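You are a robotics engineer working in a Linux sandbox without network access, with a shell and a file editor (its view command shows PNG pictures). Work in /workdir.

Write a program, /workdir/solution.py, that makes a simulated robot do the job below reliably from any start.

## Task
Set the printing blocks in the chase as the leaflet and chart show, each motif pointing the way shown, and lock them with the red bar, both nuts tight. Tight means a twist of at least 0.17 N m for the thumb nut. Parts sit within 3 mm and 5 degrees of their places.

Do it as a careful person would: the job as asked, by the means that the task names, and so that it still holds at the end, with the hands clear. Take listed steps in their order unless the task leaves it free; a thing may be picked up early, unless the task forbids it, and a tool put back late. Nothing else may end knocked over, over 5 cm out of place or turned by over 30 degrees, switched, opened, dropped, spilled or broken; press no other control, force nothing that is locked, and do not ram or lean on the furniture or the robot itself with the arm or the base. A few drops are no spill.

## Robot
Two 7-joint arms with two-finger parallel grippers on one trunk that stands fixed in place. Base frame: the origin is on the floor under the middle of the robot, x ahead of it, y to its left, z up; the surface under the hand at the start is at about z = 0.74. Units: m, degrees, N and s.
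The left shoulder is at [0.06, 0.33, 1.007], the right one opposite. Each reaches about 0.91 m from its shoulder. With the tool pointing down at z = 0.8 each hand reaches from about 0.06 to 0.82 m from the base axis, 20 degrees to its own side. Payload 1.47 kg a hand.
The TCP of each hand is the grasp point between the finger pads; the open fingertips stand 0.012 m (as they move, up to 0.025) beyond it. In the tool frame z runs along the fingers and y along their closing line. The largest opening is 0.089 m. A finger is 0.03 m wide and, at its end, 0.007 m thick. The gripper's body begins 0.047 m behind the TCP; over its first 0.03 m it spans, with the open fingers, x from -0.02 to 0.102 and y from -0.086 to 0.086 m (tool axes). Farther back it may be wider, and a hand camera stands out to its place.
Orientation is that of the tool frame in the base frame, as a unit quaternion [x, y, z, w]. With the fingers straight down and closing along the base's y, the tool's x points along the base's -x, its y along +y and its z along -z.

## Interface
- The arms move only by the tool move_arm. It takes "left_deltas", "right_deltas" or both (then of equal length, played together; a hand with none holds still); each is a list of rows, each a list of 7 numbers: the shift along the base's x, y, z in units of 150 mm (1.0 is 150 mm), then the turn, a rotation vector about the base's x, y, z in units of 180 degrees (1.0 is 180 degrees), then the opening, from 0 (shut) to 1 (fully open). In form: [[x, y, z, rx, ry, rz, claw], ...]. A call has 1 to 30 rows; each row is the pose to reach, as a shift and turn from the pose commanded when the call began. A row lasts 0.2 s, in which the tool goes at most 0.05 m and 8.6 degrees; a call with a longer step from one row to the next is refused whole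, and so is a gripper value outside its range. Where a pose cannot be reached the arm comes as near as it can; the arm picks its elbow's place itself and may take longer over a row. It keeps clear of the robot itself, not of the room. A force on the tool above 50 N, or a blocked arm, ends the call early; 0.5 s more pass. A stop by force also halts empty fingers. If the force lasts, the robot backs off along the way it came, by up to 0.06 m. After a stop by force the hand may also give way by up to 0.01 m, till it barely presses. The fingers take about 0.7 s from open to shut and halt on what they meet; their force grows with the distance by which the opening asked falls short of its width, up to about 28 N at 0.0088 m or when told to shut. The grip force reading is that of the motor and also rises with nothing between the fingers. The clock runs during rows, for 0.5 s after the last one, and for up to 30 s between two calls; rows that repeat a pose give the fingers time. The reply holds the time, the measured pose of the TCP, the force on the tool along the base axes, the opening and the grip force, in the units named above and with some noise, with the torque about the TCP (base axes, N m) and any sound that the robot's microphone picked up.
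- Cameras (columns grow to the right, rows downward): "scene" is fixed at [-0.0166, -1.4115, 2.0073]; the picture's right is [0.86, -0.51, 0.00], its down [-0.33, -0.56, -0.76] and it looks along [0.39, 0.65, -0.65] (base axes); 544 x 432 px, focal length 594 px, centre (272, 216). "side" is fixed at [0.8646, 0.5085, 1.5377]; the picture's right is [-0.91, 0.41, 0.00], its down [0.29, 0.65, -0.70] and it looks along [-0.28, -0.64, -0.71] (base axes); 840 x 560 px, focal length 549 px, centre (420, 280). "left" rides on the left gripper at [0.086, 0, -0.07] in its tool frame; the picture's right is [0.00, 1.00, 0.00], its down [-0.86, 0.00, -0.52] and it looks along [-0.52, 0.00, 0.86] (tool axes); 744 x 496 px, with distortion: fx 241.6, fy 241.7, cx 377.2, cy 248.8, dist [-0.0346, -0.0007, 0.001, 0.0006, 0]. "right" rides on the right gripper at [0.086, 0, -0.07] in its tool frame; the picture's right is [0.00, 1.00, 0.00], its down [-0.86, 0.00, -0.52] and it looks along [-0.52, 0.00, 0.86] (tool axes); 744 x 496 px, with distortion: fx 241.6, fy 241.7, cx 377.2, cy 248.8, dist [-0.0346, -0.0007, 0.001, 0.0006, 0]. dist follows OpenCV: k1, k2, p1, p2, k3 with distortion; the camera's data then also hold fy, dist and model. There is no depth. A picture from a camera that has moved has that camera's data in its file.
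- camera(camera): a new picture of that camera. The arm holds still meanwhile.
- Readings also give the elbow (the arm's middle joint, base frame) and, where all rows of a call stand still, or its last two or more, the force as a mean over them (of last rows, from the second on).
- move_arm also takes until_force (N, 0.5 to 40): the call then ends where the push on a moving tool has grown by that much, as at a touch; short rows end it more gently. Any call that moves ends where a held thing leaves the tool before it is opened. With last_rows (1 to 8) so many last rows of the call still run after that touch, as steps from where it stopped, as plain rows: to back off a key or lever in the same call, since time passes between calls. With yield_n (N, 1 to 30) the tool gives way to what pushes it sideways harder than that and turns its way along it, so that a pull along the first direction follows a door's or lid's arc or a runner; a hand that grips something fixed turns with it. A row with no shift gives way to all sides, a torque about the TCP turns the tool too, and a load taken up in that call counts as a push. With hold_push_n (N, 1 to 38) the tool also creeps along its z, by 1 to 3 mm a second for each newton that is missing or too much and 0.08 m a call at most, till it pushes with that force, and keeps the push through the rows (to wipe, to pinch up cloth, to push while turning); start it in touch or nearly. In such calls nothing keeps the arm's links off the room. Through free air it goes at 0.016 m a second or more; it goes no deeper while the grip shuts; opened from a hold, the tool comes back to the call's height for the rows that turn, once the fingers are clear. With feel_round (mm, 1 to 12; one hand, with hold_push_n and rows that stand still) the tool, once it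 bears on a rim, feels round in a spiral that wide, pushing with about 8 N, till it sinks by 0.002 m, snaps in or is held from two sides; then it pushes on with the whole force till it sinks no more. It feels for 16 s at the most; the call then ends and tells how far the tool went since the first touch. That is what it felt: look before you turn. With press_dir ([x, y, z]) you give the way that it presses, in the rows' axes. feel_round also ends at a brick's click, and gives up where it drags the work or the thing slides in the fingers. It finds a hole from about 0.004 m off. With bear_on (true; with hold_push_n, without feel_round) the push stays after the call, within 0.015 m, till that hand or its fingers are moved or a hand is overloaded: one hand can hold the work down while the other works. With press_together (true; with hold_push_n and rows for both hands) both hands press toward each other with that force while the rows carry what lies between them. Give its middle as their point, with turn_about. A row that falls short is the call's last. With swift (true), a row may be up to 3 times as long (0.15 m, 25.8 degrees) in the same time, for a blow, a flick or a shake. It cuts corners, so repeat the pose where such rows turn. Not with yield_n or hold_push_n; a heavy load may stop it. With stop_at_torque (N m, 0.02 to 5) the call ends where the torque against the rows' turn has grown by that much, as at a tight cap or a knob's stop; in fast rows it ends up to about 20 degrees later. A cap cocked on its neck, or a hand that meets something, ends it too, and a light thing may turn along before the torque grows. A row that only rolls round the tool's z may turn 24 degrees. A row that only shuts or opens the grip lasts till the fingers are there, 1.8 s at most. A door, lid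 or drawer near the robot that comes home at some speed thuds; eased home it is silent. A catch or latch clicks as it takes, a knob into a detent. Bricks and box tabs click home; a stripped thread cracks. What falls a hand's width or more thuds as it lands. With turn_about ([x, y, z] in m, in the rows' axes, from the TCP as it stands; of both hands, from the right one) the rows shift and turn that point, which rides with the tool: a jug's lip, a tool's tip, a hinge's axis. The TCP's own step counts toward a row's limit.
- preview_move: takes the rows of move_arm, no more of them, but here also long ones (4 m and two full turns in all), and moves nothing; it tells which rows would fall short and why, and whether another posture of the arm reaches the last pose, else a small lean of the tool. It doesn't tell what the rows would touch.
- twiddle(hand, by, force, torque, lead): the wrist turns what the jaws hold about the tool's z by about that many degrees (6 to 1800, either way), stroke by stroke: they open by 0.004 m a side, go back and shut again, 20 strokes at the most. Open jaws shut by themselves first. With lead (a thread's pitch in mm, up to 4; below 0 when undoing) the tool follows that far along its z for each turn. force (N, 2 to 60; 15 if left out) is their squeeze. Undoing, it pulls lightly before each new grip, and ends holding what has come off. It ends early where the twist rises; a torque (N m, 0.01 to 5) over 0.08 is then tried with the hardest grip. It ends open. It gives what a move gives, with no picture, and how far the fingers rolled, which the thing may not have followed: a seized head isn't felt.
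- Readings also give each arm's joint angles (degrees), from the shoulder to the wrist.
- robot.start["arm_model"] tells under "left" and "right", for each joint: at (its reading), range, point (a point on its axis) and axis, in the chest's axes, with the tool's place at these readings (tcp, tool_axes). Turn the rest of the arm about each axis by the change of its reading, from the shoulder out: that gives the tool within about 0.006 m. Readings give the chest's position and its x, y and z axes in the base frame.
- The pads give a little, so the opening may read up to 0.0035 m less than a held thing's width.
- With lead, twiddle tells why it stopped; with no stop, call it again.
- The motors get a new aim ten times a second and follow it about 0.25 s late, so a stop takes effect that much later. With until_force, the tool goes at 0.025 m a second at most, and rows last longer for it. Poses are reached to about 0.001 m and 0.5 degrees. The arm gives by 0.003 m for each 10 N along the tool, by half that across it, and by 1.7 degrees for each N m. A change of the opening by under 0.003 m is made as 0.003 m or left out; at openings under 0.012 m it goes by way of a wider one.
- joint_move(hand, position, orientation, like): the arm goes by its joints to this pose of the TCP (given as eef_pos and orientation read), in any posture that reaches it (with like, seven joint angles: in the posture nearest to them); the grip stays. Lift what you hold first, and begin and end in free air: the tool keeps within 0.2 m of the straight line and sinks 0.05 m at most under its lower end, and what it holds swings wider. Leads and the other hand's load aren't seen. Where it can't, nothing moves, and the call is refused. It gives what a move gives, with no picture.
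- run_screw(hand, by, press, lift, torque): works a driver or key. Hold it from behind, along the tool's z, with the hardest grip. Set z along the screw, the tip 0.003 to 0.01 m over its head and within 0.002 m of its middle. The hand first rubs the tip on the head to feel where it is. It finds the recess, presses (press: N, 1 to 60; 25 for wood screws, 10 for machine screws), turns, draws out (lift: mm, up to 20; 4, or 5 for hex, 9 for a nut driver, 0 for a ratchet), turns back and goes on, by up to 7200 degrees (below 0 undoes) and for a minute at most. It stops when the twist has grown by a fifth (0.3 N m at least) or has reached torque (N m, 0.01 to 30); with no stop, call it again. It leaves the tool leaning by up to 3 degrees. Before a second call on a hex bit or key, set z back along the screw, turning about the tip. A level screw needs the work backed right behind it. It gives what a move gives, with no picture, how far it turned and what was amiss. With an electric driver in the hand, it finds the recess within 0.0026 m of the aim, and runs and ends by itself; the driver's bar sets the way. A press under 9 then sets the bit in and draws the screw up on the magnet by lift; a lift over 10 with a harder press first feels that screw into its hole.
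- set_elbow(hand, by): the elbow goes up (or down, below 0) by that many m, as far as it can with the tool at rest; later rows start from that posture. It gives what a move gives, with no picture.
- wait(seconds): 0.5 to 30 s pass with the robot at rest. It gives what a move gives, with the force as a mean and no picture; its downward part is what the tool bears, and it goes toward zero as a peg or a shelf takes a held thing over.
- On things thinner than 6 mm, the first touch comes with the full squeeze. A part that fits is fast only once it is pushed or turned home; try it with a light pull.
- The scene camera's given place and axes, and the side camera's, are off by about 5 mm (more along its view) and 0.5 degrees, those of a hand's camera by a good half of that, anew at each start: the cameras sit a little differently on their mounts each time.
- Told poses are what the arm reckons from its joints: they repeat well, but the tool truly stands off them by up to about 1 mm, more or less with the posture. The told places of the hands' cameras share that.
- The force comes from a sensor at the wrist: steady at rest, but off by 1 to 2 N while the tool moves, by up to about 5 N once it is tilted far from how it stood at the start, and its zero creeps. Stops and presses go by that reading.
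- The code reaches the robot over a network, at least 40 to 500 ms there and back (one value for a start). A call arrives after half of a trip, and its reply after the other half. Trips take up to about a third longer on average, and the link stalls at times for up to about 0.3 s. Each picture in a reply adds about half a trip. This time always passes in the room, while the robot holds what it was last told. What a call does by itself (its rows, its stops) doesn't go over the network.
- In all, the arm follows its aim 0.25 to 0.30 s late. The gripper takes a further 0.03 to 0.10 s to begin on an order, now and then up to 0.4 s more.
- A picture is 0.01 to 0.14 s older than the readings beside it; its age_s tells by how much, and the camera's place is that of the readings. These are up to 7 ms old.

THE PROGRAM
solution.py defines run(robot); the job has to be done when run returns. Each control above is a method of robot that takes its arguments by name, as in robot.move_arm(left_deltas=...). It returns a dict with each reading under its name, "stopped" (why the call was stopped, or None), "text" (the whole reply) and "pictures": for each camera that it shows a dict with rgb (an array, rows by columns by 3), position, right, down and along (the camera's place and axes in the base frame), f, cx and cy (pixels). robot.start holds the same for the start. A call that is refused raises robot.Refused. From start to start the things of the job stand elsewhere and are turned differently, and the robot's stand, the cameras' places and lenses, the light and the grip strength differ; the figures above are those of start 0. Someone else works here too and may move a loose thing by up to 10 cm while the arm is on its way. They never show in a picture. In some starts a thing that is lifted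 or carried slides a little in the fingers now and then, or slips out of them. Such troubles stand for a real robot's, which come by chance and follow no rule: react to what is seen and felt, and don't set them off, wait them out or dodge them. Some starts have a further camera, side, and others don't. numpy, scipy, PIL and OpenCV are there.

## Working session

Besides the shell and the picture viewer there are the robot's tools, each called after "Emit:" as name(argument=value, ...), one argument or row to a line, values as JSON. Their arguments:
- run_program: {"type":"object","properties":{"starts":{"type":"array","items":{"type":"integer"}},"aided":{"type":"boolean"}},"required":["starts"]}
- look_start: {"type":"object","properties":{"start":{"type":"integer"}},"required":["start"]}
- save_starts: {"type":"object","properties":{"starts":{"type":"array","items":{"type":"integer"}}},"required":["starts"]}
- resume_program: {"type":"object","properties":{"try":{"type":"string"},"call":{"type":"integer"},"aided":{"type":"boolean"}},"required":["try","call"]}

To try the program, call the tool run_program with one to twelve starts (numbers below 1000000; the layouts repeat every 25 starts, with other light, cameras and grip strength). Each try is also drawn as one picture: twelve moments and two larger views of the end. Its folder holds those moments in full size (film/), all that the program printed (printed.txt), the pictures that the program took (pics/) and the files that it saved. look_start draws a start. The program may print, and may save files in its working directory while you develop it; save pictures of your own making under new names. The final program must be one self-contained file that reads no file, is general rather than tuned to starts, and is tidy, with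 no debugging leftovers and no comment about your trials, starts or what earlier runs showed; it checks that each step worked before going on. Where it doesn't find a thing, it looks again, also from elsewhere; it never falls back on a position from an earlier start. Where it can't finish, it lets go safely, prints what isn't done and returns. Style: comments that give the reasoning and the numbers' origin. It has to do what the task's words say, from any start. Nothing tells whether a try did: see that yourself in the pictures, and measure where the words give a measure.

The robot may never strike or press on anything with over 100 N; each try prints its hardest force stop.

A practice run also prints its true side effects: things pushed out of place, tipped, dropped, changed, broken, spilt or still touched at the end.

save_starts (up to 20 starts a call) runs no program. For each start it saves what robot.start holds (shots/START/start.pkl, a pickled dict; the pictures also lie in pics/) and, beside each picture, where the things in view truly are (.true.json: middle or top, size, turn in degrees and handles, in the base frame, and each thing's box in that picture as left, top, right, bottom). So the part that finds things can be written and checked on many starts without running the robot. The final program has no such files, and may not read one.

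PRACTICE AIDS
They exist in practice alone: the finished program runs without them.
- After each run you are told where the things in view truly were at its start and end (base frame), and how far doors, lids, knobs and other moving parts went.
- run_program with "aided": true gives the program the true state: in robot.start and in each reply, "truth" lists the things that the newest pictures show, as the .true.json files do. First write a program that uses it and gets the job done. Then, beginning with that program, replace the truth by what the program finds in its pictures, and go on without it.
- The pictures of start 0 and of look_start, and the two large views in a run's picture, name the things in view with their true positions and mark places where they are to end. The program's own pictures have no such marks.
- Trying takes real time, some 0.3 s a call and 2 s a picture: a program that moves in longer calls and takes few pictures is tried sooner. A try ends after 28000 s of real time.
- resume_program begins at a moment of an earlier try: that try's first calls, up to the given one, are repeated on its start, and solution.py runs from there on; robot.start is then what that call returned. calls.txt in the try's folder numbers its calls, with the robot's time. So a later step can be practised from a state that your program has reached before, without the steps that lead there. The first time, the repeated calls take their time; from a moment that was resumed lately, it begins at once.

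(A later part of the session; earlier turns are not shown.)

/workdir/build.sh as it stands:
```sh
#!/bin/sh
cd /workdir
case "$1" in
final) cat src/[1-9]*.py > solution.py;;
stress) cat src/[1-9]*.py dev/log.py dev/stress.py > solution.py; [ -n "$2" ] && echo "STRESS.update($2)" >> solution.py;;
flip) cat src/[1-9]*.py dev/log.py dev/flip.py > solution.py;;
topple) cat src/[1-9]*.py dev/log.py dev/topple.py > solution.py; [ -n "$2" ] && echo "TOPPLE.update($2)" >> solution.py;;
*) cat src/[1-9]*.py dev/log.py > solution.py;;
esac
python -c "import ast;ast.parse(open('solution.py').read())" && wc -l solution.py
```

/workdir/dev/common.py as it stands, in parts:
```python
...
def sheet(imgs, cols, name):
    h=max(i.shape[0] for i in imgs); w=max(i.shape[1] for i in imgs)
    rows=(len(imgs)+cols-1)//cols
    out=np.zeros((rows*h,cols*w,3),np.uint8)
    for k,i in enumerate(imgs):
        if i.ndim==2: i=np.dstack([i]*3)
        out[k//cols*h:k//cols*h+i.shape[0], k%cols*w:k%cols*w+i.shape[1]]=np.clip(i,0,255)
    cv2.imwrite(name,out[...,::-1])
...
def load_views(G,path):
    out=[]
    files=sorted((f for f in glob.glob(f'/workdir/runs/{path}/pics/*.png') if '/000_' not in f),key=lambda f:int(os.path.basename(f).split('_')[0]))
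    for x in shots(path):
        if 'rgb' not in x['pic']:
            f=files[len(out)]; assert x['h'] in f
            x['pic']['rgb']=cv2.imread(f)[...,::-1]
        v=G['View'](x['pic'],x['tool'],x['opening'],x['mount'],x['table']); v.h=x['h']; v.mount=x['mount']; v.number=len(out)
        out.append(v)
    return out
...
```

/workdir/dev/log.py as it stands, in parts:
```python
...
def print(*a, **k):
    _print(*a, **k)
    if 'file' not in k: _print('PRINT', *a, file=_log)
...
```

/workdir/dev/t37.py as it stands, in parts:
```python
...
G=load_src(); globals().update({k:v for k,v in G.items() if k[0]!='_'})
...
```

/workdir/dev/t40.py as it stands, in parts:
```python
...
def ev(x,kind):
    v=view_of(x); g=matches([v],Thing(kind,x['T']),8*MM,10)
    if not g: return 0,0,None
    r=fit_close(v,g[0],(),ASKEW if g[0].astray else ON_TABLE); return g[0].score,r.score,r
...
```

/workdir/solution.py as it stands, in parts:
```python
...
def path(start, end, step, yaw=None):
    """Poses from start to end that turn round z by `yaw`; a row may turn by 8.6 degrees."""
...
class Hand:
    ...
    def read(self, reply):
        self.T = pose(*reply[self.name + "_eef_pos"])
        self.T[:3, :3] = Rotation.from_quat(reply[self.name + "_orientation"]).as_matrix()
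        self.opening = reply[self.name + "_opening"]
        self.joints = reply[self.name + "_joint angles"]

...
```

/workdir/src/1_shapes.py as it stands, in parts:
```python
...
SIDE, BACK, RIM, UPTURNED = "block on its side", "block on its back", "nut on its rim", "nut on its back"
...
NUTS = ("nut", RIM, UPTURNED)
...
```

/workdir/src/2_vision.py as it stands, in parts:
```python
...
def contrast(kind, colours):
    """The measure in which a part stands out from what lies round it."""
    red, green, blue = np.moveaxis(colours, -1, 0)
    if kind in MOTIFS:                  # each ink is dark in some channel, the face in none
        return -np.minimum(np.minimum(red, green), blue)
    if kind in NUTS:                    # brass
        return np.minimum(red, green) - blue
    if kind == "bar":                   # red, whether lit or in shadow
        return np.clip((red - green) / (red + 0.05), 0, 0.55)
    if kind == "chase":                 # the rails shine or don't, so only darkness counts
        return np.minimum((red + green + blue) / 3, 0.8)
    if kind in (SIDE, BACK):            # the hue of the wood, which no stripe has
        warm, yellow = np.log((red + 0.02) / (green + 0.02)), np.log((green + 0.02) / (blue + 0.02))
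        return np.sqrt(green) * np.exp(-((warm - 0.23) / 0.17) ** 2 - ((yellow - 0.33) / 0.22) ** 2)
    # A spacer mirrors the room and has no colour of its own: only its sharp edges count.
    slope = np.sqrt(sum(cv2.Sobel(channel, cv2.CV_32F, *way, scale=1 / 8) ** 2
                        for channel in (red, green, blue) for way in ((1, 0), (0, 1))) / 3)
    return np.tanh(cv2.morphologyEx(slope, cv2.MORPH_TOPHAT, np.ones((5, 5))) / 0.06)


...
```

```bash
cd /workdir && cat dev/t40.py; ls dev/nuts | wc -l; ls dev/nuts | head -3; cat dev/log.py | head -80
```

```text
from t37 import *
rims=pickle.load(open('rims.pkl','rb'))
def ev(x,kind):
    v=view_of(x); g=matches([v],Thing(kind,x['T']),8*MM,10)
    if not g: return 0,0,None
    r=fit_close(v,g[0],(),ASKEW if g[0].astray else ON_TABLE); return g[0].score,r.score,r
if __name__=='__main__':
    res=[(x,ev(x,RIM),ev(x,'nut')) for x in rims]
    res.sort(key=lambda r:r[1][0]*r[1][1])
    print(' '.join('L%.0f:%.2f*%.2f/%.2f'%(x['lean'],a[0],a[1],b[0]*b[1]) for x,a,b in res[:24]))
    print(np.round(np.percentile([a[0]*a[1] for x,a,b in res],[0,10,50,100]),2))
    flat=pickle.load(open('flat.pkl','rb'))[::4]
    print('on flat',np.round(np.percentile([np.prod(ev(x,RIM)[:2]) for x in flat],[50,90,100]),2))
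    ims=[crop(x,'L%.0f %.2f'%(x['lean'],a[0]*a[1]),r=35) for x,a,b in res[:6]]
    ims+=[cv2.resize(overlay(G,view_of(x),[a[2]],zoom=4,pad=10),(210,210)) if a[2] else np.zeros((210,210,3)) for x,a,b in res[:6]]
    sheet(ims,6,'/tmp/a.png')
338
100_161.png
100_163.png
100_164.png


# ======================= development logging (not part of the final program) ==================
import pickle as _pk, time as _time, traceback as _tb
_log = open('log.txt', 'w', buffering=1)
_n = dict(shot=0, call=0)
def L(*a): print(*a, file=_log)
def _p(T): return '(%.1f %.1f %.1f y%.1f t%.1f)' % (*(T[:3, 3] * 1000), yaw_of(T), tilt_of(T))
_look = Hand.look
def _logged_look(self):
    v = _look(self)
    pic = dict(right=v.told[:3,0], down=v.told[:3,1], along=v.told[:3,2], position=v.told[:3,3],
               f=v.focal[0], fy=v.focal[1], cx=v.centre[0], cy=v.centre[1], dist=v.dist)
    with open('shots.pkl', 'ab') as f:
        _pk.dump(dict(h=self.name, pic=pic, call=_n['call'], tool=self.T, opening=self.opening, mount=self.mount.copy(), table=self.table_colour), f)
    v.number = _n['shot']; _n['shot'] += 1
    L('      [shot', v.number, self.name, 'call', _n['call'], ']')
    return v
Hand.look = _logged_look
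class _Spy:
    def __init__(self, robot): self._r = robot; self.start = robot.start; self.Refused = robot.Refused
    def __getattr__(self, name):
        f = getattr(self._r, name)
        def g(**k):
            reply = f(**k); _n['call'] += 1
            if name != 'camera':
                h = k.get('hand') or ('left' if 'left_deltas' in k else 'right')
                extra = [l for l in reply['text'].split('\n') if l.strip() and not any(x in l for x in ('_eef','_ori','_ft_','_open','_grip','_joint','_elbow','chest','clock','joints allow','_mean'))]
                q = Rotation.from_quat(reply[h + '_orientation']).as_matrix()
                L('      .%d %.0fs %s %s' % (_n['call'], reply['clock'], name[:4], h[0]), '[%.1f %.1f %.1f]' % tuple(np.array(reply[h + '_eef_pos']) * 1000), 'h%.1f' % np.degrees(np.arctan2(q[1,0], q[0,0])),
                  'o%.1f g%.0f' % (reply[h + '_opening'] * 1000, reply[h + '_grip_force']), 'F', reply[h + '_ft_force'], 'tz%.3f' % reply[h + '_ft_torque'][2], np.round(reply[h + '_joint angles']).astype(int), 'e%.2f' % reply[h + '_elbow'][2],
                  'uf' if 'until_force' in k else '', ' | '.join(extra)[:300])
            elif reply.get('truth'):
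                _n['truth'] = reply['truth']
                with open('truth.pkl', 'ab') as fh: _pk.dump((_n['shot'], reply['truth']), fh)
                odd = ['%s%s y%.0f t%.0f' % (t['name'].split()[0], np.round(np.array(t['centre']) * 1000).astype(int), t['yaw'] + 90, t['tilt']) for t in reply['truth'] if t['tilt'] > 3 and t['centre'][2] < 0.795]
                if odd != _n.get('odd') and odd: L('      TRUE', ' '.join(odd))
                _n['odd'] = odd
            return reply
        return g
_fit = fit
def fit(views, thing, *a, **k):
    r = _fit(views, thing, *a, **k)
    if not _n.get('quiet') and (len(views) < 8 or thing.kind == 'chase'):
        d = inv(thing.T) @ r.T
        L('      fit', thing.kind, [getattr(v, 'number', -1) for v in views], 'pre %.2f score %.2f' % (thing.score, r.score), _p(r.T), 'd', np.round(d[:3, 3] * 1000, 1), np.round(np.degrees(Rotation.from_matrix(d[:3, :3]).as_rotvec()), 1))
        with open('fits.pkl', 'ab') as f:
            _pk.dump(dict(shots=[getattr(v, 'number', -1) for v in views], kind=thing.kind, T0=thing.T, T=r.T, score=r.score), f)
    return r
def _quiet(f):
    def g(*a, **k):
        _n['quiet'] = _n.get('quiet', 0) + 1
        try: return f(*a, **k)
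        finally: _n['quiet'] -= 1
    return g
_held = _quiet(fit_held)
def fit_held(view, guess):
    r = _held(view, guess); d = (r.T - guess.T)[:3, 3] / MM
    L('      held', guess.kind, [view.number], '%.2f' % r.score, 'a%.1f z%.1f c%.1f' % (d @ np.cross(view.tool[:3, 1], (0, 0, 1)), d[2], d @ view.tool[:3, 1]), 'SLID' if np.linalg.norm(d) > 3 else '')
    with open('fits.pkl', 'ab') as f: _pk.dump(dict(shots=[view.number], kind=guess.kind, T0=guess.T, T=r.T, score=r.score, held=True), f)
    return r
Table.find_strays = _quiet(Table.find_strays)
_close = _quiet(fit_close)
def fit_close(view, thing, *a):
    r = _close(view, thing, *a); d = inv(thing.T) @ r.T
    if not _n.get('quiet'):
        L('      fit', thing.kind, [view.number], 'pre %.2f score %.2f' % (thing.score, r.score), _p(r.T), 'd', np.round(d[:3, 3] * 1000, 1))
        with open('fits.pkl', 'ab') as f: _pk.dump(dict(shots=[view.number], kind=thing.kind, T0=thing.T, T=r.T, score=r.score), f)
    return r
def _trace(cls, name, show=None):
    f = getattr(cls, name)
    def g(self, *a, **k):
        t = _time.process_time()
        if cls is Job: L(' ', name, *[x.name if isinstance(x, (Place, Hand)) else x.kind + _p(x.T) if isinstance(x, Thing) else '' for x in a])
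        r = f(self, *a, **k)
        if show: L('   =', name, show(self, r, *a), '%.1fs' % (_time.process_time() - t))
        return r
    setattr(cls, name, g)
for _m in [m for m in vars(Job) if m[0] != '_' and m not in ('offset', 'find_chase', 'check_grip', 'use', 'see_chase', 'let_go', 'hover', 'do', 'fill', 'bring')]: _trace(Job, _m)
_trace(Job, 'offset', lambda s, r, *a: np.round(r, 1))
```

```bash
cd /workdir/dev && cat > t45.py <<'E'
from t40 import *
base=G['contrast']
def variant(k,lo):
    def c(kind,col):
        out=base(kind,col)
        if kind in NUTS: out=out+k*np.clip(col.min(-1)-lo,0,0.5)
        return out
    return c
flat=pickle.load(open('flat.pkl','rb'))
for k,lo in ((0,1),(0.8,1.1)):
    G['contrast']=variant(k,lo)
    for name,data,own,other in (('rim',rims,RIM,'nut'),('flat',flat,'nut',RIM)):
        a=np.array([np.prod(ev(x,own)[:2]) for x in data]); b=np.array([np.prod(ev(x,other)[:2]) for x in data])
        print(k,name,len(a),np.round(np.percentile(a,[0,2,10,50]),2),'below',(a<0.38).sum(),'confused',(b>a).sum(),'margin',np.round(np.sort(a-b)[:4],2),flush=True)
E
python t45.py
```

```text
0 rim 103 [0.32 0.34 0.53 0.64] below 5 confused 2 margin [-0.01 -0.01  0.02  0.03]
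0 flat 236 [0.38 0.68 0.75 0.87] below 0 confused 1 margin [-0.02  0.15  0.39  0.43]
0.8 rim 103 [0.32 0.34 0.53 0.64] below 5 confused 2 margin [-0.01 -0.01  0.02  0.03]
0.8 flat 236 [0.38 0.68 0.75 0.87] below 0 confused 1 margin [-0.02  0.15  0.39  0.43]
```

```bash
cd /workdir && python - <<'E'
p='src/2_vision.py'; s=open(p).read()
old='''    if kind in NUTS:                    # brass
        return np.minimum(red, green) - blue
'''
new='''    if kind in NUTS:                    # brass is yellow or, where it glares, whiter than the table
        return np.minimum(red, green) - blue + 0.8 * np.clip(colours.min(-1) - 1.1, 0, 0.5)
'''
assert old in s
open(p,'w').write(s.replace(old,new))
E
cp -r src backup/src_011 && ./build.sh final && awk 'length>110' solution.py | wc -l && python -m pyflakes solution.py 2>&1 | head; grep -niE "trial|start [0-9]|debug|earlier|practice|truth|open\(" solution.py; md5sum solution.py
```

```text
1633 solution.py
0
python3.13: No module named pyflakes
518859a1c49823aad0a741ddb79b4772  solution.py
```

Emit:
run_program(
  starts=[150,151,152,153,154,155,156,157,158,159,160,161],
)

```text
start 150: the program ran to its end; ended at 1196 s after 585 calls; force stops 0; side effects: none; picture: runs/030_start150/film.png
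truly, at the start (base frame, m): flower block middle [0.801, 0.067, 0.752], turned 141.0 degrees; leaf block middle [0.695, 0.07, 0.752], turned -88.0 degrees; tulip block middle [0.54, -0.382, 0.752], turned 26.0 degrees; half spacer middle [0.757, 0.133, 0.748], turned -173.0 degrees; tulip block middle [0.549, 0.082, 0.752], turned 53.0 degrees; flower block middle [0.718, -0.624, 0.752], turned 138.0 degrees; leaf block middle [0.534, -0.013, 0.752], turned -51.0 degrees; flower block middle [0.524, -0.535, 0.752], turned 142.0 degrees; leaf block middle [0.376, -0.312, 0.752], turned -8.0 degrees; tulip block middle [0.473, 0.055, 0.752], turned 4.0 degrees; half spacer middle [0.782, -0.38, 0.748], turned 142.0 degrees; tulip block middle [0.399, -0.207, 0.752], turned -20.0 degrees; flower block middle [0.615, -0.644, 0.752], turned 139.0 degrees; leaf block middle [0.604, 0.195, 0.752], turned -147.0 degrees; locking bar middle [0.783, -0.167, 0.751], turned -93.0 degrees; thumb nut middle [0.556, 0.288, 0.746], turned -93.0 degrees
truly, at the end (base frame, m): flower block middle [0.62, -0.293, 0.76], turned 90.0 degrees; leaf block middle [0.64, -0.23, 0.76], turned -90.0 degrees; tulip block middle [0.66, -0.293, 0.76], turned 90.0 degrees; half spacer middle [0.69, -0.293, 0.756], turned -90.0 degrees; tulip block middle [0.66, -0.168, 0.76], turned 90.0 degrees; flower block middle [0.68, -0.231, 0.76], turned -180.0 degrees; leaf block middle [0.64, -0.106, 0.76], turned -90.0 degrees; flower block middle [0.68, -0.106, 0.76], turned -180.0 degrees; leaf block middle [0.58, -0.169, 0.76], turned 90.0 degrees; tulip block middle [0.6, -0.106, 0.76], turned -90.0 degrees; half spacer middle [0.69, -0.169, 0.756], turned 90.0 degrees; tulip block middle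 [0.6, -0.23, 0.76], turned -90.0 degrees; flower block middle [0.62, -0.168, 0.76], turned -180.0 degrees; leaf block middle [0.58, -0.293, 0.76], turned 90.0 degrees; locking bar middle [0.543, -0.2, 0.759], turned -90.0 degrees; thumb nut middle [0.522, -0.115, 0.764], turned -180.0 degrees
the spacer of column 2: stopped in row 17 (right hand): the held thing left the tool; the commanded pose is now the measured one
the spacer of column 2: stopped in row 5 (right hand): the held thing left the tool; the commanded pose is now the measured one
Done.

start 151: the program ran to its end; ended at 983 s after 529 calls; force stops 0; side effects: none; picture: runs/030_start151/film.png
truly, at the start (base frame, m): flower block middle [0.555, 0.253, 0.752], turned 25.0 degrees; leaf block middle [0.748, 0.139, 0.752], turned 83.0 degrees; tulip block middle [0.522, -0.339, 0.752], turned -4.0 degrees; half spacer middle [0.678, 0.341, 0.748], turned 25.0 degrees; tulip block middle [0.767, 0.242, 0.752], turned 166.0 degrees; flower block middle [0.459, -0.253, 0.752], turned -174.0 degrees; leaf block middle [0.425, -0.005, 0.752], turned -39.0 degrees; flower block middle [0.527, -0.478, 0.752], turned 158.0 degrees; leaf block middle [0.448, -0.089, 0.752], turned 141.0 degrees; tulip block middle [0.565, 0.132, 0.752], turned 157.0 degrees; half spacer middle [0.744, -0.415, 0.748], turned 73.0 degrees; tulip block middle [0.671, -0.293, 0.752], turned 162.0 degrees; flower block middle [0.772, -0.311, 0.752], turned -143.0 degrees; leaf block middle [0.44, 0.262, 0.752], turned 108.0 degrees; locking bar middle [0.762, -0.124, 0.751], turned 91.0 degrees; thumb nut middle [0.687, 0.066, 0.746], turned -125.0 degrees
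truly, at the end (base frame, m): flower block middle [0.68, -0.007, 0.76], turned 0.0 degrees; leaf block middle [0.58, -0.193, 0.76], turned 90.0 degrees; tulip block middle [0.6, -0.13, 0.76], turned -90.0 degrees; half spacer middle [0.69, -0.069, 0.756], turned -90.0 degrees; tulip block middle [0.66, -0.193, 0.76], turned 90.0 degrees; flower block middle [0.62, -0.069, 0.76], turned -180.0 degrees; leaf block middle [0.64, -0.007, 0.76], turned -90.0 degrees; flower block middle [0.68, -0.13, 0.76], turned -180.0 degrees; leaf block middle [0.64, -0.131, 0.76], turned -90.0 degrees; tulip block middle [0.6, -0.007, 0.76], turned -90.0 degrees; half spacer middle [0.69, -0.192, 0.756], turned 90.0 degrees; tulip block middle [0.66, -0.068, 0.76], turned 90.0 degrees; flower block middle [0.62, -0.193, 0.76], turned 180.0 degrees; leaf block middle [0.58, -0.069, 0.76], turned 90.0 degrees; locking bar middle [0.542, -0.1, 0.759], turned -90.0 degrees; thumb nut middle [0.522, -0.015, 0.764], turned -111.0 degrees
Done.

start 152: the program ran to its end; ended at 1001 s after 540 calls; force stops 0; side effects: none; picture: runs/030_start152/film.png
truly, at the start (base frame, m): flower block middle [0.654, 0.375, 0.752], turned -59.0 degrees; leaf block middle [0.677, 0.303, 0.752], turned 91.0 degrees; tulip block middle [0.351, -0.135, 0.752], turned 68.0 degrees; half spacer middle [0.396, 0.216, 0.748], turned 0.0 degrees; tulip block middle [0.453, 0.478, 0.752], turned -92.0 degrees; flower block middle [0.363, 0.1, 0.752], turned 156.0 degrees; leaf block middle [0.472, 0.239, 0.752], turned 87.0 degrees; flower block middle [0.56, -0.263, 0.752], turned -148.0 degrees; leaf block middle [0.782, -0.059, 0.752], turned -148.0 degrees; tulip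 block middle [0.554, 0.412, 0.752], turned -23.0 degrees; half spacer middle [0.714, -0.134, 0.748], turned 87.0 degrees; tulip block middle [0.586, -0.111, 0.752], turned -124.0 degrees; flower block middle [0.785, -0.302, 0.752], turned -12.0 degrees; leaf block middle [0.784, 0.419, 0.752], turned 97.0 degrees; locking bar middle [0.794, 0.1, 0.751], turned -90.0 degrees; thumb nut middle [0.585, 0.292, 0.746], turned 15.0 degrees
truly, at the end (base frame, m): flower block middle [0.68, 0.193, 0.76], turned -90.0 degrees; leaf block middle [0.64, 0.193, 0.76], turned -90.0 degrees; tulip block middle [0.66, 0.007, 0.76], turned 90.0 degrees; half spacer middle [0.69, 0.131, 0.756], turned -90.0 degrees; tulip block middle [0.6, 0.193, 0.76], turned -90.0 degrees; flower block middle [0.62, 0.131, 0.76], turned 180.0 degrees; leaf block middle [0.58, 0.131, 0.76], turned 90.0 degrees; flower block middle [0.68, 0.069, 0.76], turned 180.0 degrees; leaf block middle [0.64, 0.069, 0.76], turned -90.0 degrees; tulip block middle [0.66, 0.131, 0.76], turned 90.0 degrees; half spacer middle [0.69, 0.007, 0.756], turned 90.0 degrees; tulip block middle [0.6, 0.069, 0.76], turned -90.0 degrees; flower block middle [0.62, 0.007, 0.76], turned 0.0 degrees; leaf block middle [0.58, 0.007, 0.76], turned 90.0 degrees; locking bar middle [0.543, 0.1, 0.759], turned -90.0 degrees; thumb nut middle [0.522, 0.185, 0.764], turned 25.0 degrees
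the flower of column 4: stopped in row 8 (right hand): the held thing left the tool; the commanded pose is now the measured one
Done.

start 153: the program ran to its end; ended at 904 s after 473 calls; force stops 0; side effects: none; picture: runs/030_start153/film.png
truly, at the start (base frame, m): flower block middle [0.61, 0.233, 0.752], turned -151.0 degrees; leaf block middle [0.704, 0.318, 0.752], turned 21.0 degrees; tulip block middle [0.783, -0.27, 0.752], turned -169.0 degrees; half spacer middle [0.438, 0.115, 0.748], turned -23.0 degrees; tulip block middle [0.709, 0.17, 0.752], turned -82.0 degrees; flower block middle [0.392, -0.105, 0.752], turned 51.0 degrees; leaf block middle [0.79, 0.273, 0.752], turned -93.0 degrees; flower block middle [0.552, -0.448, 0.752], turned -71.0 degrees; leaf block middle [0.47, -0.075, 0.752], turned 95.0 degrees; tulip block middle [0.514, 0.17, 0.752], turned 61.0 degrees; half spacer middle [0.681, -0.173, 0.748], turned -56.0 degrees; tulip block middle [0.783, -0.174, 0.752], turned 12.0 degrees; flower block middle [0.372, -0.189, 0.752], turned 38.0 degrees; leaf block middle [0.571, 0.436, 0.752], turned 65.0 degrees; locking bar middle [0.765, -0.006, 0.751], turned -86.0 degrees; thumb nut middle [0.478, 0.255, 0.746], turned -126.0 degrees
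truly, at the end (base frame, m): flower block middle [0.68, 0.093, 0.76], turned -180.0 degrees; leaf block middle [0.64, 0.093, 0.76], turned -90.0 degrees; tulip block middle [0.6, -0.03, 0.76], turned -90.0 degrees; half spacer middle [0.69, 0.031, 0.756], turned -90.0 degrees; tulip block middle [0.6, 0.093, 0.76], turned -90.0 degrees; flower block middle [0.62, 0.031, 0.76], turned 90.0 degrees; leaf block middle [0.64, -0.031, 0.76], turned -90.0 degrees; flower block middle [0.62, -0.092, 0.76], turned -90.0 degrees; leaf block middle [0.58, -0.092, 0.76], turned 90.0 degrees; tulip block middle [0.66, 0.031, 0.76], turned 90.0 degrees; half spacer middle [0.69, -0.093, 0.756], turned 90.0 degrees; tulip block middle [0.66, -0.092, 0.76], turned 90.0 degrees; flower block middle [0.68, -0.03, 0.76], turned 0.0 degrees; leaf block middle [0.58, 0.031, 0.76], turned 90.0 degrees; locking bar middle [0.542, 0.0, 0.759], turned -90.0 degrees; thumb nut middle [0.522, 0.085, 0.764], turned -115.0 degrees
Done.

start 154: the program ran to its end; ended at 894 s after 493 calls; force stops 0; side effects: none; picture: runs/030_start154/film.png
truly, at the start (base frame, m): flower block middle [0.473, -0.138, 0.752], turned 116.0 degrees; leaf block middle [0.596, 0.047, 0.752], turned -152.0 degrees; tulip block middle [0.423, -0.346, 0.752], turned -16.0 degrees; half spacer middle [0.38, -0.147, 0.748], turned 108.0 degrees; tulip block middle [0.786, 0.1, 0.752], turned 7.0 degrees; flower block middle [0.594, -0.516, 0.752], turned 140.0 degrees; leaf block middle [0.591, -0.022, 0.752], turned 103.0 degrees; flower block middle [0.777, -0.41, 0.752], turned 104.0 degrees; leaf block middle [0.76, -0.472, 0.752], turned -82.0 degrees; tulip block middle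 [0.643, 0.28, 0.752], turned 55.0 degrees; half spacer middle [0.687, -0.494, 0.748], turned 167.0 degrees; tulip block middle [0.423, -0.265, 0.752], turned 174.0 degrees; flower block middle [0.594, -0.654, 0.752], turned 85.0 degrees; leaf block middle [0.359, -0.058, 0.752], turned -48.0 degrees; locking bar middle [0.778, -0.143, 0.751], turned 105.0 degrees; thumb nut middle [0.694, 0.11, 0.746], turned -80.0 degrees
truly, at the end (base frame, m): flower block middle [0.68, -0.107, 0.76], turned 90.0 degrees; leaf block middle [0.58, -0.169, 0.76], turned 90.0 degrees; tulip block middle [0.6, -0.106, 0.76], turned -90.0 degrees; half spacer middle [0.69, -0.168, 0.756], turned 90.0 degrees; tulip block middle [0.66, -0.292, 0.76], turned 90.0 degrees; flower block middle [0.62, -0.169, 0.76], turned -180.0 degrees; leaf block middle [0.58, -0.292, 0.76], turned 90.0 degrees; flower block middle [0.62, -0.293, 0.76], turned 90.0 degrees; leaf block middle [0.64, -0.231, 0.76], turned -90.0 degrees; tulip block middle [0.6, -0.231, 0.76], turned -90.0 degrees; half spacer middle [0.69, -0.293, 0.756], turned -90.0 degrees; tulip block middle [0.66, -0.168, 0.76], turned 90.0 degrees; flower block middle [0.68, -0.231, 0.76], turned 90.0 degrees; leaf block middle [0.64, -0.106, 0.76], turned -90.0 degrees; locking bar middle [0.542, -0.2, 0.759], turned -90.0 degrees; thumb nut middle [0.522, -0.115, 0.764], turned -144.0 degrees
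Done.

start 155: the program ran to its end; ended at 1090 s after 591 calls; force stops 0; side effects: none; picture: runs/030_start155/film.png
truly, at the start (base frame, m): flower block middle [0.615, 0.255, 0.752], turned 27.0 degrees; leaf block middle [0.421, 0.428, 0.752], turned -9.0 degrees; tulip block middle [0.667, -0.224, 0.752], turned 103.0 degrees; half spacer middle [0.807, 0.211, 0.748], turned 77.0 degrees; tulip block middle [0.57, 0.166, 0.752], turned 131.0 degrees; flower block middle [0.81, -0.395, 0.752], turned 112.0 degrees; leaf block middle [0.677, 0.171, 0.752], turned -164.0 degrees; flower block middle [0.556, -0.487, 0.752], turned 96.0 degrees; leaf block middle [0.806, -0.299, 0.752], turned 76.0 degrees; tulip block middle [0.74, 0.311, 0.752], turned 134.0 degrees; half spacer middle [0.618, -0.376, 0.748], turned 102.0 degrees; tulip block middle [0.582, -0.304, 0.752], turned -35.0 degrees; flower block middle [0.33, -0.248, 0.752], turned 78.0 degrees; leaf block middle [0.717, 0.434, 0.752], turned 160.0 degrees; locking bar middle [0.781, 0.016, 0.751], turned -80.0 degrees; thumb nut middle [0.747, 0.183, 0.746], turned 101.0 degrees
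truly, at the end (base frame, m): flower block middle [0.68, 0.093, 0.76], turned 0.0 degrees; leaf block middle [0.64, 0.093, 0.76], turned -90.0 degrees; tulip block middle [0.66, -0.092, 0.76], turned 90.0 degrees; half spacer middle [0.69, -0.092, 0.756], turned 90.0 degrees; tulip block middle [0.6, 0.093, 0.76], turned -90.0 degrees; flower block middle [0.62, -0.092, 0.76], turned 90.0 degrees; leaf block middle [0.64, -0.03, 0.76], turned -90.0 degrees; flower block middle [0.68, -0.031, 0.76], turned 90.0 degrees; leaf block middle [0.58, -0.092, 0.76], turned 90.0 degrees; tulip block middle [0.66, 0.031, 0.76], turned 90.0 degrees; half spacer middle [0.69, 0.032, 0.756], turned -90.0 degrees; tulip block middle [0.6, -0.031, 0.76], turned -90.0 degrees; flower block middle [0.62, 0.031, 0.76], turned 180.0 degrees; leaf block middle [0.58, 0.031, 0.76], turned 90.0 degrees; locking bar middle [0.542, 0.0, 0.759], turned -90.0 degrees; thumb nut middle [0.522, 0.085, 0.764], turned 113.0 degrees
the tulip of column 3: stopped in row 5 (right hand): the held thing left the tool; the commanded pose is now the measured one
the right nut: stopped in row 7 (right hand): the held thing left the tool; the commanded pose is now the measured one
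Done.

start 156: the program ran to its end; ended at 1015 s after 512 calls; force stops 0; side effects: none; picture: runs/030_start156/film.png
truly, at the start (base frame, m): flower block middle [0.484, -0.093, 0.752], turned 179.0 degrees; leaf block middle [0.794, 0.179, 0.752], turned 101.0 degrees; tulip block middle [0.51, -0.489, 0.752], turned -133.0 degrees; half spacer middle [0.503, 0.05, 0.748], turned -54.0 degrees; tulip block middle [0.657, 0.407, 0.752], turned -111.0 degrees; flower block middle [0.465, -0.299, 0.752], turned 20.0 degrees; leaf block middle [0.584, 0.28, 0.752], turned 138.0 degrees; flower block middle [0.631, -0.443, 0.752], turned 138.0 degrees; leaf block middle [0.605, -0.246, 0.752], turned -130.0 degrees; tulip block middle [0.581, 0.188, 0.752], turned -123.0 degrees; half spacer middle [0.643, -0.371, 0.748], turned -119.0 degrees; tulip block middle [0.713, -0.506, 0.752], turned -163.0 degrees; flower block middle [0.554, -0.314, 0.752], turned 85.0 degrees; leaf block middle [0.6, 0.115, 0.752], turned 80.0 degrees; locking bar middle [0.854, -0.01, 0.751], turned -90.0 degrees; thumb nut middle [0.415, 0.132, 0.746], turned 89.0 degrees
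truly, at the end (base frame, m): flower block middle [0.73, 0.043, 0.76], turned -180.0 degrees; leaf block middle [0.63, -0.143, 0.76], turned 90.0 degrees; tulip block middle [0.65, -0.08, 0.76], turned -90.0 degrees; half spacer middle [0.74, -0.018, 0.756], turned -90.0 degrees; tulip block middle [0.65, 0.043, 0.76], turned -90.0 degrees; flower block middle [0.67, -0.018, 0.76], turned 0.0 degrees; leaf block middle [0.69, 0.043, 0.76], turned -90.0 degrees; flower block middle [0.67, -0.142, 0.76], turned 180.0 degrees; leaf block middle [0.63, -0.018, 0.76], turned 90.0 degrees; tulip block middle [0.71, -0.019, 0.76], turned 90.0 degrees; half spacer middle [0.74, -0.142, 0.756], turned -90.0 degrees; tulip block middle [0.71, -0.143, 0.76], turned 90.0 degrees; flower block middle [0.73, -0.08, 0.76], turned 90.0 degrees; leaf block middle [0.69, -0.081, 0.76], turned -90.0 degrees; locking bar middle [0.592, -0.049, 0.759], turned -90.0 degrees; thumb nut middle [0.572, 0.035, 0.764], turned 70.0 degrees
Done.

start 157: the program ran to its end; ended at 771 s after 459 calls; force stops 0; side effects: none; picture: runs/030_start157/film.png
truly, at the start (base frame, m): flower block middle [0.416, 0.193, 0.752], turned -154.0 degrees; leaf block middle [0.702, 0.006, 0.752], turned 123.0 degrees; tulip block middle [0.68, -0.633, 0.752], turned -98.0 degrees; half spacer middle [0.534, 0.032, 0.748], turned 179.0 degrees; tulip block middle [0.486, 0.118, 0.752], turned 3.0 degrees; flower block middle [0.663, -0.397, 0.752], turned -161.0 degrees; leaf block middle [0.435, -0.115, 0.752], turned -4.0 degrees; flower block middle [0.686, -0.566, 0.752], turned 78.0 degrees; leaf block middle [0.767, -0.497, 0.752], turned -131.0 degrees; tulip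 block middle [0.789, 0.01, 0.752], turned 89.0 degrees; half spacer middle [0.627, -0.525, 0.748], turned -51.0 degrees; tulip block middle [0.457, -0.267, 0.752], turned 109.0 degrees; flower block middle [0.354, -0.217, 0.752], turned -140.0 degrees; leaf block middle [0.353, -0.039, 0.752], turned 11.0 degrees; locking bar middle [0.798, -0.168, 0.751], turned -84.0 degrees; thumb nut middle [0.591, 0.214, 0.746], turned 48.0 degrees
truly, at the end (base frame, m): flower block middle [0.68, -0.106, 0.76], turned -180.0 degrees; leaf block middle [0.58, -0.169, 0.76], turned 90.0 degrees; tulip block middle [0.6, -0.23, 0.76], turned -90.0 degrees; half spacer middle [0.69, -0.168, 0.756], turned -90.0 degrees; tulip block middle [0.6, -0.106, 0.76], turned -90.0 degrees; flower block middle [0.68, -0.231, 0.76], turned -180.0 degrees; leaf block middle [0.64, -0.23, 0.76], turned -90.0 degrees; flower block middle [0.62, -0.293, 0.76], turned 90.0 degrees; leaf block middle [0.58, -0.293, 0.76], turned 90.0 degrees; tulip block middle [0.66, -0.293, 0.76], turned 90.0 degrees; half spacer middle [0.69, -0.293, 0.756], turned 90.0 degrees; tulip block middle [0.66, -0.168, 0.76], turned 90.0 degrees; flower block middle [0.62, -0.169, 0.76], turned -180.0 degrees; leaf block middle [0.64, -0.106, 0.76], turned -90.0 degrees; locking bar middle [0.543, -0.2, 0.759], turned -90.0 degrees; thumb nut middle [0.522, -0.115, 0.764], turned -1.0 degrees
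Done.

start 158: the program ran to its end; ended at 1135 s after 534 calls; force stops 0; side effects: none; picture: runs/030_start158/film.png
truly, at the start (base frame, m): flower block middle [0.647, 0.367, 0.752], turned 137.0 degrees; leaf block middle [0.73, 0.152, 0.752], turned -81.0 degrees; tulip block middle [0.405, -0.07, 0.752], turned -40.0 degrees; half spacer middle [0.58, 0.278, 0.748], turned 79.0 degrees; tulip block middle [0.687, 0.441, 0.752], turned -75.0 degrees; flower block middle [0.692, -0.266, 0.752], turned -35.0 degrees; leaf block middle [0.459, 0.344, 0.752], turned 19.0 degrees; flower block middle [0.819, -0.333, 0.752], turned 27.0 degrees; leaf block middle [0.37, -0.205, 0.752], turned -21.0 degrees; tulip block middle [0.456, 0.078, 0.752], turned -39.0 degrees; half spacer middle [0.532, -0.301, 0.748], turned -25.0 degrees; tulip block middle [0.602, -0.406, 0.752], turned 0.0 degrees; flower block middle [0.513, -0.176, 0.752], turned -28.0 degrees; leaf block middle [0.774, 0.223, 0.752], turned 44.0 degrees; locking bar middle [0.771, -0.003, 0.751], turned -93.0 degrees; thumb nut middle [0.514, 0.151, 0.746], turned -121.0 degrees
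truly, at the end (base frame, m): flower block middle [0.68, 0.094, 0.76], turned 90.0 degrees; leaf block middle [0.64, -0.031, 0.76], turned -90.0 degrees; tulip block middle [0.6, -0.031, 0.76], turned -90.0 degrees; half spacer middle [0.69, 0.031, 0.756], turned -90.0 degrees; tulip block middle [0.6, 0.093, 0.76], turned -90.0 degrees; flower block middle [0.68, -0.03, 0.76], turned 0.0 degrees; leaf block middle [0.64, 0.093, 0.76], turned -90.0 degrees; flower block middle [0.62, -0.093, 0.76], turned 0.0 degrees; leaf block middle [0.58, 0.031, 0.76], turned 90.0 degrees; tulip block middle [0.66, 0.031, 0.76], turned 90.0 degrees; half spacer middle [0.69, -0.092, 0.756], turned 90.0 degrees; tulip block middle [0.66, -0.092, 0.76], turned 90.0 degrees; flower block middle [0.62, 0.032, 0.76], turned 0.0 degrees; leaf block middle [0.58, -0.093, 0.76], turned 90.0 degrees; locking bar middle [0.542, 0.0, 0.759], turned -90.0 degrees; thumb nut middle [0.522, 0.085, 0.764], turned -85.0 degrees
the flower of column 2: stopped in row 13 (left hand): the held thing left the tool; the commanded pose is now the measured one
Done.

start 159: the program ran to its end; ended at 1214 s after 660 calls; force stops 0; side effects: none; picture: runs/030_start159/film.png
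truly, at the start (base frame, m): flower block middle [0.574, 0.265, 0.752], turned 133.0 degrees; leaf block middle [0.369, 0.077, 0.752], turned -66.0 degrees; tulip block middle [0.813, -0.279, 0.752], turned -100.0 degrees; half spacer middle [0.506, 0.217, 0.748], turned -14.0 degrees; tulip block middle [0.664, 0.136, 0.752], turned 93.0 degrees; flower block middle [0.577, -0.561, 0.752], turned 1.0 degrees; leaf block middle [0.717, 0.264, 0.752], turned -104.0 degrees; flower block middle [0.625, -0.313, 0.752], turned -7.0 degrees; leaf block middle [0.506, -0.338, 0.752], turned -23.0 degrees; tulip block middle [0.687, 0.198, 0.752], turned -95.0 degrees; half spacer middle [0.389, -0.332, 0.748], turned 38.0 degrees; tulip block middle [0.416, -0.222, 0.752], turned -133.0 degrees; flower block middle [0.733, -0.268, 0.752], turned 132.0 degrees; leaf block middle [0.465, -0.092, 0.752], turned 72.0 degrees; locking bar middle [0.801, -0.092, 0.751], turned -95.0 degrees; thumb nut middle [0.513, 0.139, 0.746], turned -124.0 degrees
truly, at the end (base frame, m): flower block middle [0.68, -0.007, 0.76], turned 180.0 degrees; leaf block middle [0.58, -0.193, 0.76], turned 90.0 degrees; tulip block middle [0.66, -0.193, 0.76], turned 90.0 degrees; half spacer middle [0.69, -0.069, 0.756], turned -90.0 degrees; tulip block middle [0.66, -0.069, 0.76], turned 90.0 degrees; flower block middle [0.62, -0.193, 0.76], turned 0.0 degrees; leaf block middle [0.64, -0.007, 0.76], turned -90.0 degrees; flower block middle [0.68, -0.131, 0.76], turned 0.0 degrees; leaf block middle [0.64, -0.131, 0.76], turned -90.0 degrees; tulip block middle [0.6, -0.007, 0.76], turned -90.0 degrees; half spacer middle [0.69, -0.193, 0.755], turned 90.0 degrees; tulip block middle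 [0.6, -0.131, 0.76], turned -90.0 degrees; flower block middle [0.62, -0.069, 0.76], turned 90.0 degrees; leaf block middle [0.58, -0.069, 0.76], turned 90.0 degrees; locking bar middle [0.543, -0.1, 0.759], turned -90.0 degrees; thumb nut middle [0.522, -0.015, 0.764], turned -173.0 degrees
the spacer of column 2: stopped in row 6 (right hand): the held thing left the tool; the commanded pose is now the measured one
the spacer of column 4: stopped in row 5 (right hand): the held thing left the tool; the commanded pose is now the measured one
the leaf of column 3: stopped in row 5 (right hand): the held thing left the tool; the commanded pose is now the measured one
the bar: stopped in row 5 (right hand): the held thing left the tool; the commanded pose is now the measured one
Done.

start 160: the program ran to its end; ended at 993 s after 493 calls; force stops 0; side effects: none; picture: runs/030_start160/film.png
truly, at the start (base frame, m): flower block middle [0.758, 0.256, 0.752], turned -47.0 degrees; leaf block middle [0.686, 0.192, 0.752], turned 16.0 degrees; tulip block middle [0.348, -0.328, 0.752], turned -15.0 degrees; half spacer middle [0.616, 0.29, 0.748], turned 101.0 degrees; tulip block middle [0.707, 0.466, 0.752], turned -155.0 degrees; flower block middle [0.569, -0.183, 0.752], turned -24.0 degrees; leaf block middle [0.747, 0.107, 0.752], turned 174.0 degrees; flower block middle [0.343, -0.164, 0.752], turned -52.0 degrees; leaf block middle [0.811, -0.308, 0.752], turned 12.0 degrees; tulip block middle [0.352, 0.32, 0.752], turned -86.0 degrees; half spacer middle [0.539, -0.407, 0.748], turned 87.0 degrees; tulip block middle [0.475, -0.102, 0.752], turned 116.0 degrees; flower block middle [0.652, -0.262, 0.752], turned 102.0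 degrees; leaf block middle [0.453, 0.128, 0.752], turned 30.0 degrees; locking bar middle [0.78, -0.095, 0.751], turned -78.0 degrees; thumb nut middle [0.581, 0.369, 0.746], turned 146.0 degrees
truly, at the end (base frame, m): flower block middle [0.68, 0.094, 0.76], turned 0.0 degrees; leaf block middle [0.64, 0.093, 0.76], turned -90.0 degrees; tulip block middle [0.66, -0.093, 0.76], turned 90.0 degrees; half spacer middle [0.69, 0.031, 0.756], turned 90.0 degrees; tulip block middle [0.6, 0.093, 0.76], turned -90.0 degrees; flower block middle [0.68, -0.03, 0.76], turned 0.0 degrees; leaf block middle [0.64, -0.031, 0.76], turned -90.0 degrees; flower block middle [0.62, 0.031, 0.76], turned 0.0 degrees; leaf block middle [0.58, -0.093, 0.76], turned 90.0 degrees; tulip block middle [0.6, -0.031, 0.76], turned -90.0 degrees; half spacer middle [0.69, -0.092, 0.756], turned -90.0 degrees; tulip block middle [0.66, 0.031, 0.76], turned 90.0 degrees; flower block middle [0.62, -0.093, 0.76], turned 90.0 degrees; leaf block middle [0.58, 0.031, 0.76], turned 90.0 degrees; locking bar middle [0.542, 0.001, 0.759], turned -90.0 degrees; thumb nut middle [0.522, 0.085, 0.764], turned 86.0 degrees
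Done.

start 161: the program ran to its end; ended at 1074 s after 595 calls; force stops 0; side effects: none; picture: runs/030_start161/film.png
truly, at the start (base frame, m): flower block middle [0.706, 0.155, 0.752], turned 119.0 degrees; leaf block middle [0.798, 0.104, 0.752], turned 35.0 degrees; tulip block middle [0.333, -0.313, 0.752], turned 109.0 degrees; half spacer middle [0.579, 0.163, 0.748], turned 56.0 degrees; tulip block middle [0.559, 0.277, 0.752], turned 49.0 degrees; flower block middle [0.427, -0.232, 0.752], turned 130.0 degrees; leaf block middle [0.679, 0.055, 0.752], turned 157.0 degrees; flower block middle [0.634, -0.487, 0.752], turned 34.0 degrees; leaf block middle [0.708, -0.271, 0.752], turned 69.0 degrees; tulip block middle [0.513, 0.072, 0.752], turned 75.0 degrees; half spacer middle [0.559, -0.275, 0.748], turned 136.0 degrees; tulip block middle [0.782, -0.298, 0.752], turned 152.0 degrees; flower block middle [0.571, -0.366, 0.752], turned 96.0 degrees; leaf block middle [0.757, 0.258, 0.752], turned -15.0 degrees; locking bar middle [0.778, -0.078, 0.751], turned -87.0 degrees; thumb nut middle [0.676, 0.248, 0.746], turned -151.0 degrees
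truly, at the end (base frame, m): flower block middle [0.68, -0.007, 0.76], turned 0.0 degrees; leaf block middle [0.58, -0.193, 0.76], turned 90.0 degrees; tulip block middle [0.6, -0.131, 0.76], turned -90.0 degrees; half spacer middle [0.69, -0.069, 0.756], turned 90.0 degrees; tulip block middle [0.66, -0.069, 0.76], turned 90.0 degrees; flower block middle [0.62, -0.068, 0.76], turned 90.0 degrees; leaf block middle [0.64, -0.131, 0.76], turned -90.0 degrees; flower block middle [0.62, -0.193, 0.76], turned 90.0 degrees; leaf block middle [0.58, -0.069, 0.76], turned 90.0 degrees; tulip block middle [0.6, -0.007, 0.76], turned -90.0 degrees; half spacer middle [0.69, -0.193, 0.756], turned -90.0 degrees; tulip block middle [0.66, -0.193, 0.76], turned 90.0 degrees; flower block middle [0.68, -0.131, 0.76], turned 90.0 degrees; leaf block middle [0.64, -0.006, 0.76], turned -90.0 degrees; locking bar middle [0.543, -0.1, 0.759], turned -90.0 degrees; thumb nut middle [0.522, -0.015, 0.764], turned -150.0 degrees
the flower of column 2: stopped in row 5 (left hand): the held thing left the tool; the commanded pose is now the measured one
the bar: stopped in row 6 (right hand): the held thing left the tool; the commanded pose is now the measured one
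Done.
```

```bash
cd /workdir && ls runs/030_start150 && ls runs/030_start150/pics | tail -8 && tail -12 runs/030_start150/calls.txt | cut -c1-220 && cat $(ls runs/030_start150/pics/*.json | sort -V | tail -1) | head -c 700
```

```text
calls.txt
film
film.png
pics
printed.txt
solution.py
547_right.json
547_right.png
551_right.json
551_right.png
556_right.json
556_right.png
637_right.json
637_right.png
574 1179.5 s move_arm
575 1181.4 s move_arm
576 1182.9 s move_arm
577 1184.6 s move_arm
578 1185.9 s move_arm
579 1187.1 s move_arm
580 1188.4 s move_arm
581 1190.1 s move_arm
582 1190.5 s camera
583 1191.7 s move_arm
584 1194.1 s joint_move
585 1195.4 s move_arm
{"position": [0.5502, -0.2028, 0.9004], "right": [0.9447, -0.3279, -0.0008], "down": [-0.28, -0.8079, 0.5184], "along": [-0.1706, -0.4896, -0.8551], "f": 241.6, "cx": 377.2, "cy": 248.8, "fy": 241.7, "dist": [-0.0346, -0.0007, 0.001, 0.0006, 0], "model": "radial", "age_s": 0.033}
```

```bash
cd /workdir/dev && cat > ends.py <<'E'
from common import *
import re
batch=sys.argv[1]
ys=dict(x.split(':') for x in sys.argv[2:])
ims=[]
for d in sorted(glob.glob(f'/workdir/runs/{batch}_start*')):
    s=d.split('start')[1]
    fs=sorted((f for f in glob.glob(d+'/pics/*.png')),key=lambda f:int(os.path.basename(f).split('_')[0]))
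    n=[int(os.path.basename(f).split('_')[0]) for f in fs]
    after=[fs[i] for i in range(1,len(fs)) if n[i]-n[i-1]>50][-2:]
    for f in after:
        im=cv2.imread(f)[...,::-1]
        c=im[165:305,302:452]
        c=cv2.resize(c,None,fx=1.7,fy=1.7,interpolation=cv2.INTER_CUBIC).copy()
        cv2.putText(c,s+' '+os.path.basename(f)[:-4],(3,14),0,.5,(255,255,255),1)
        ims.append(c)
sheet(ims,6,'/tmp/a.png'); print(len(ims))
E
python ends.py 030; cmp ../solution.py ../runs/030_start150/solution.py && echo identical
```

```text
24
identical
```

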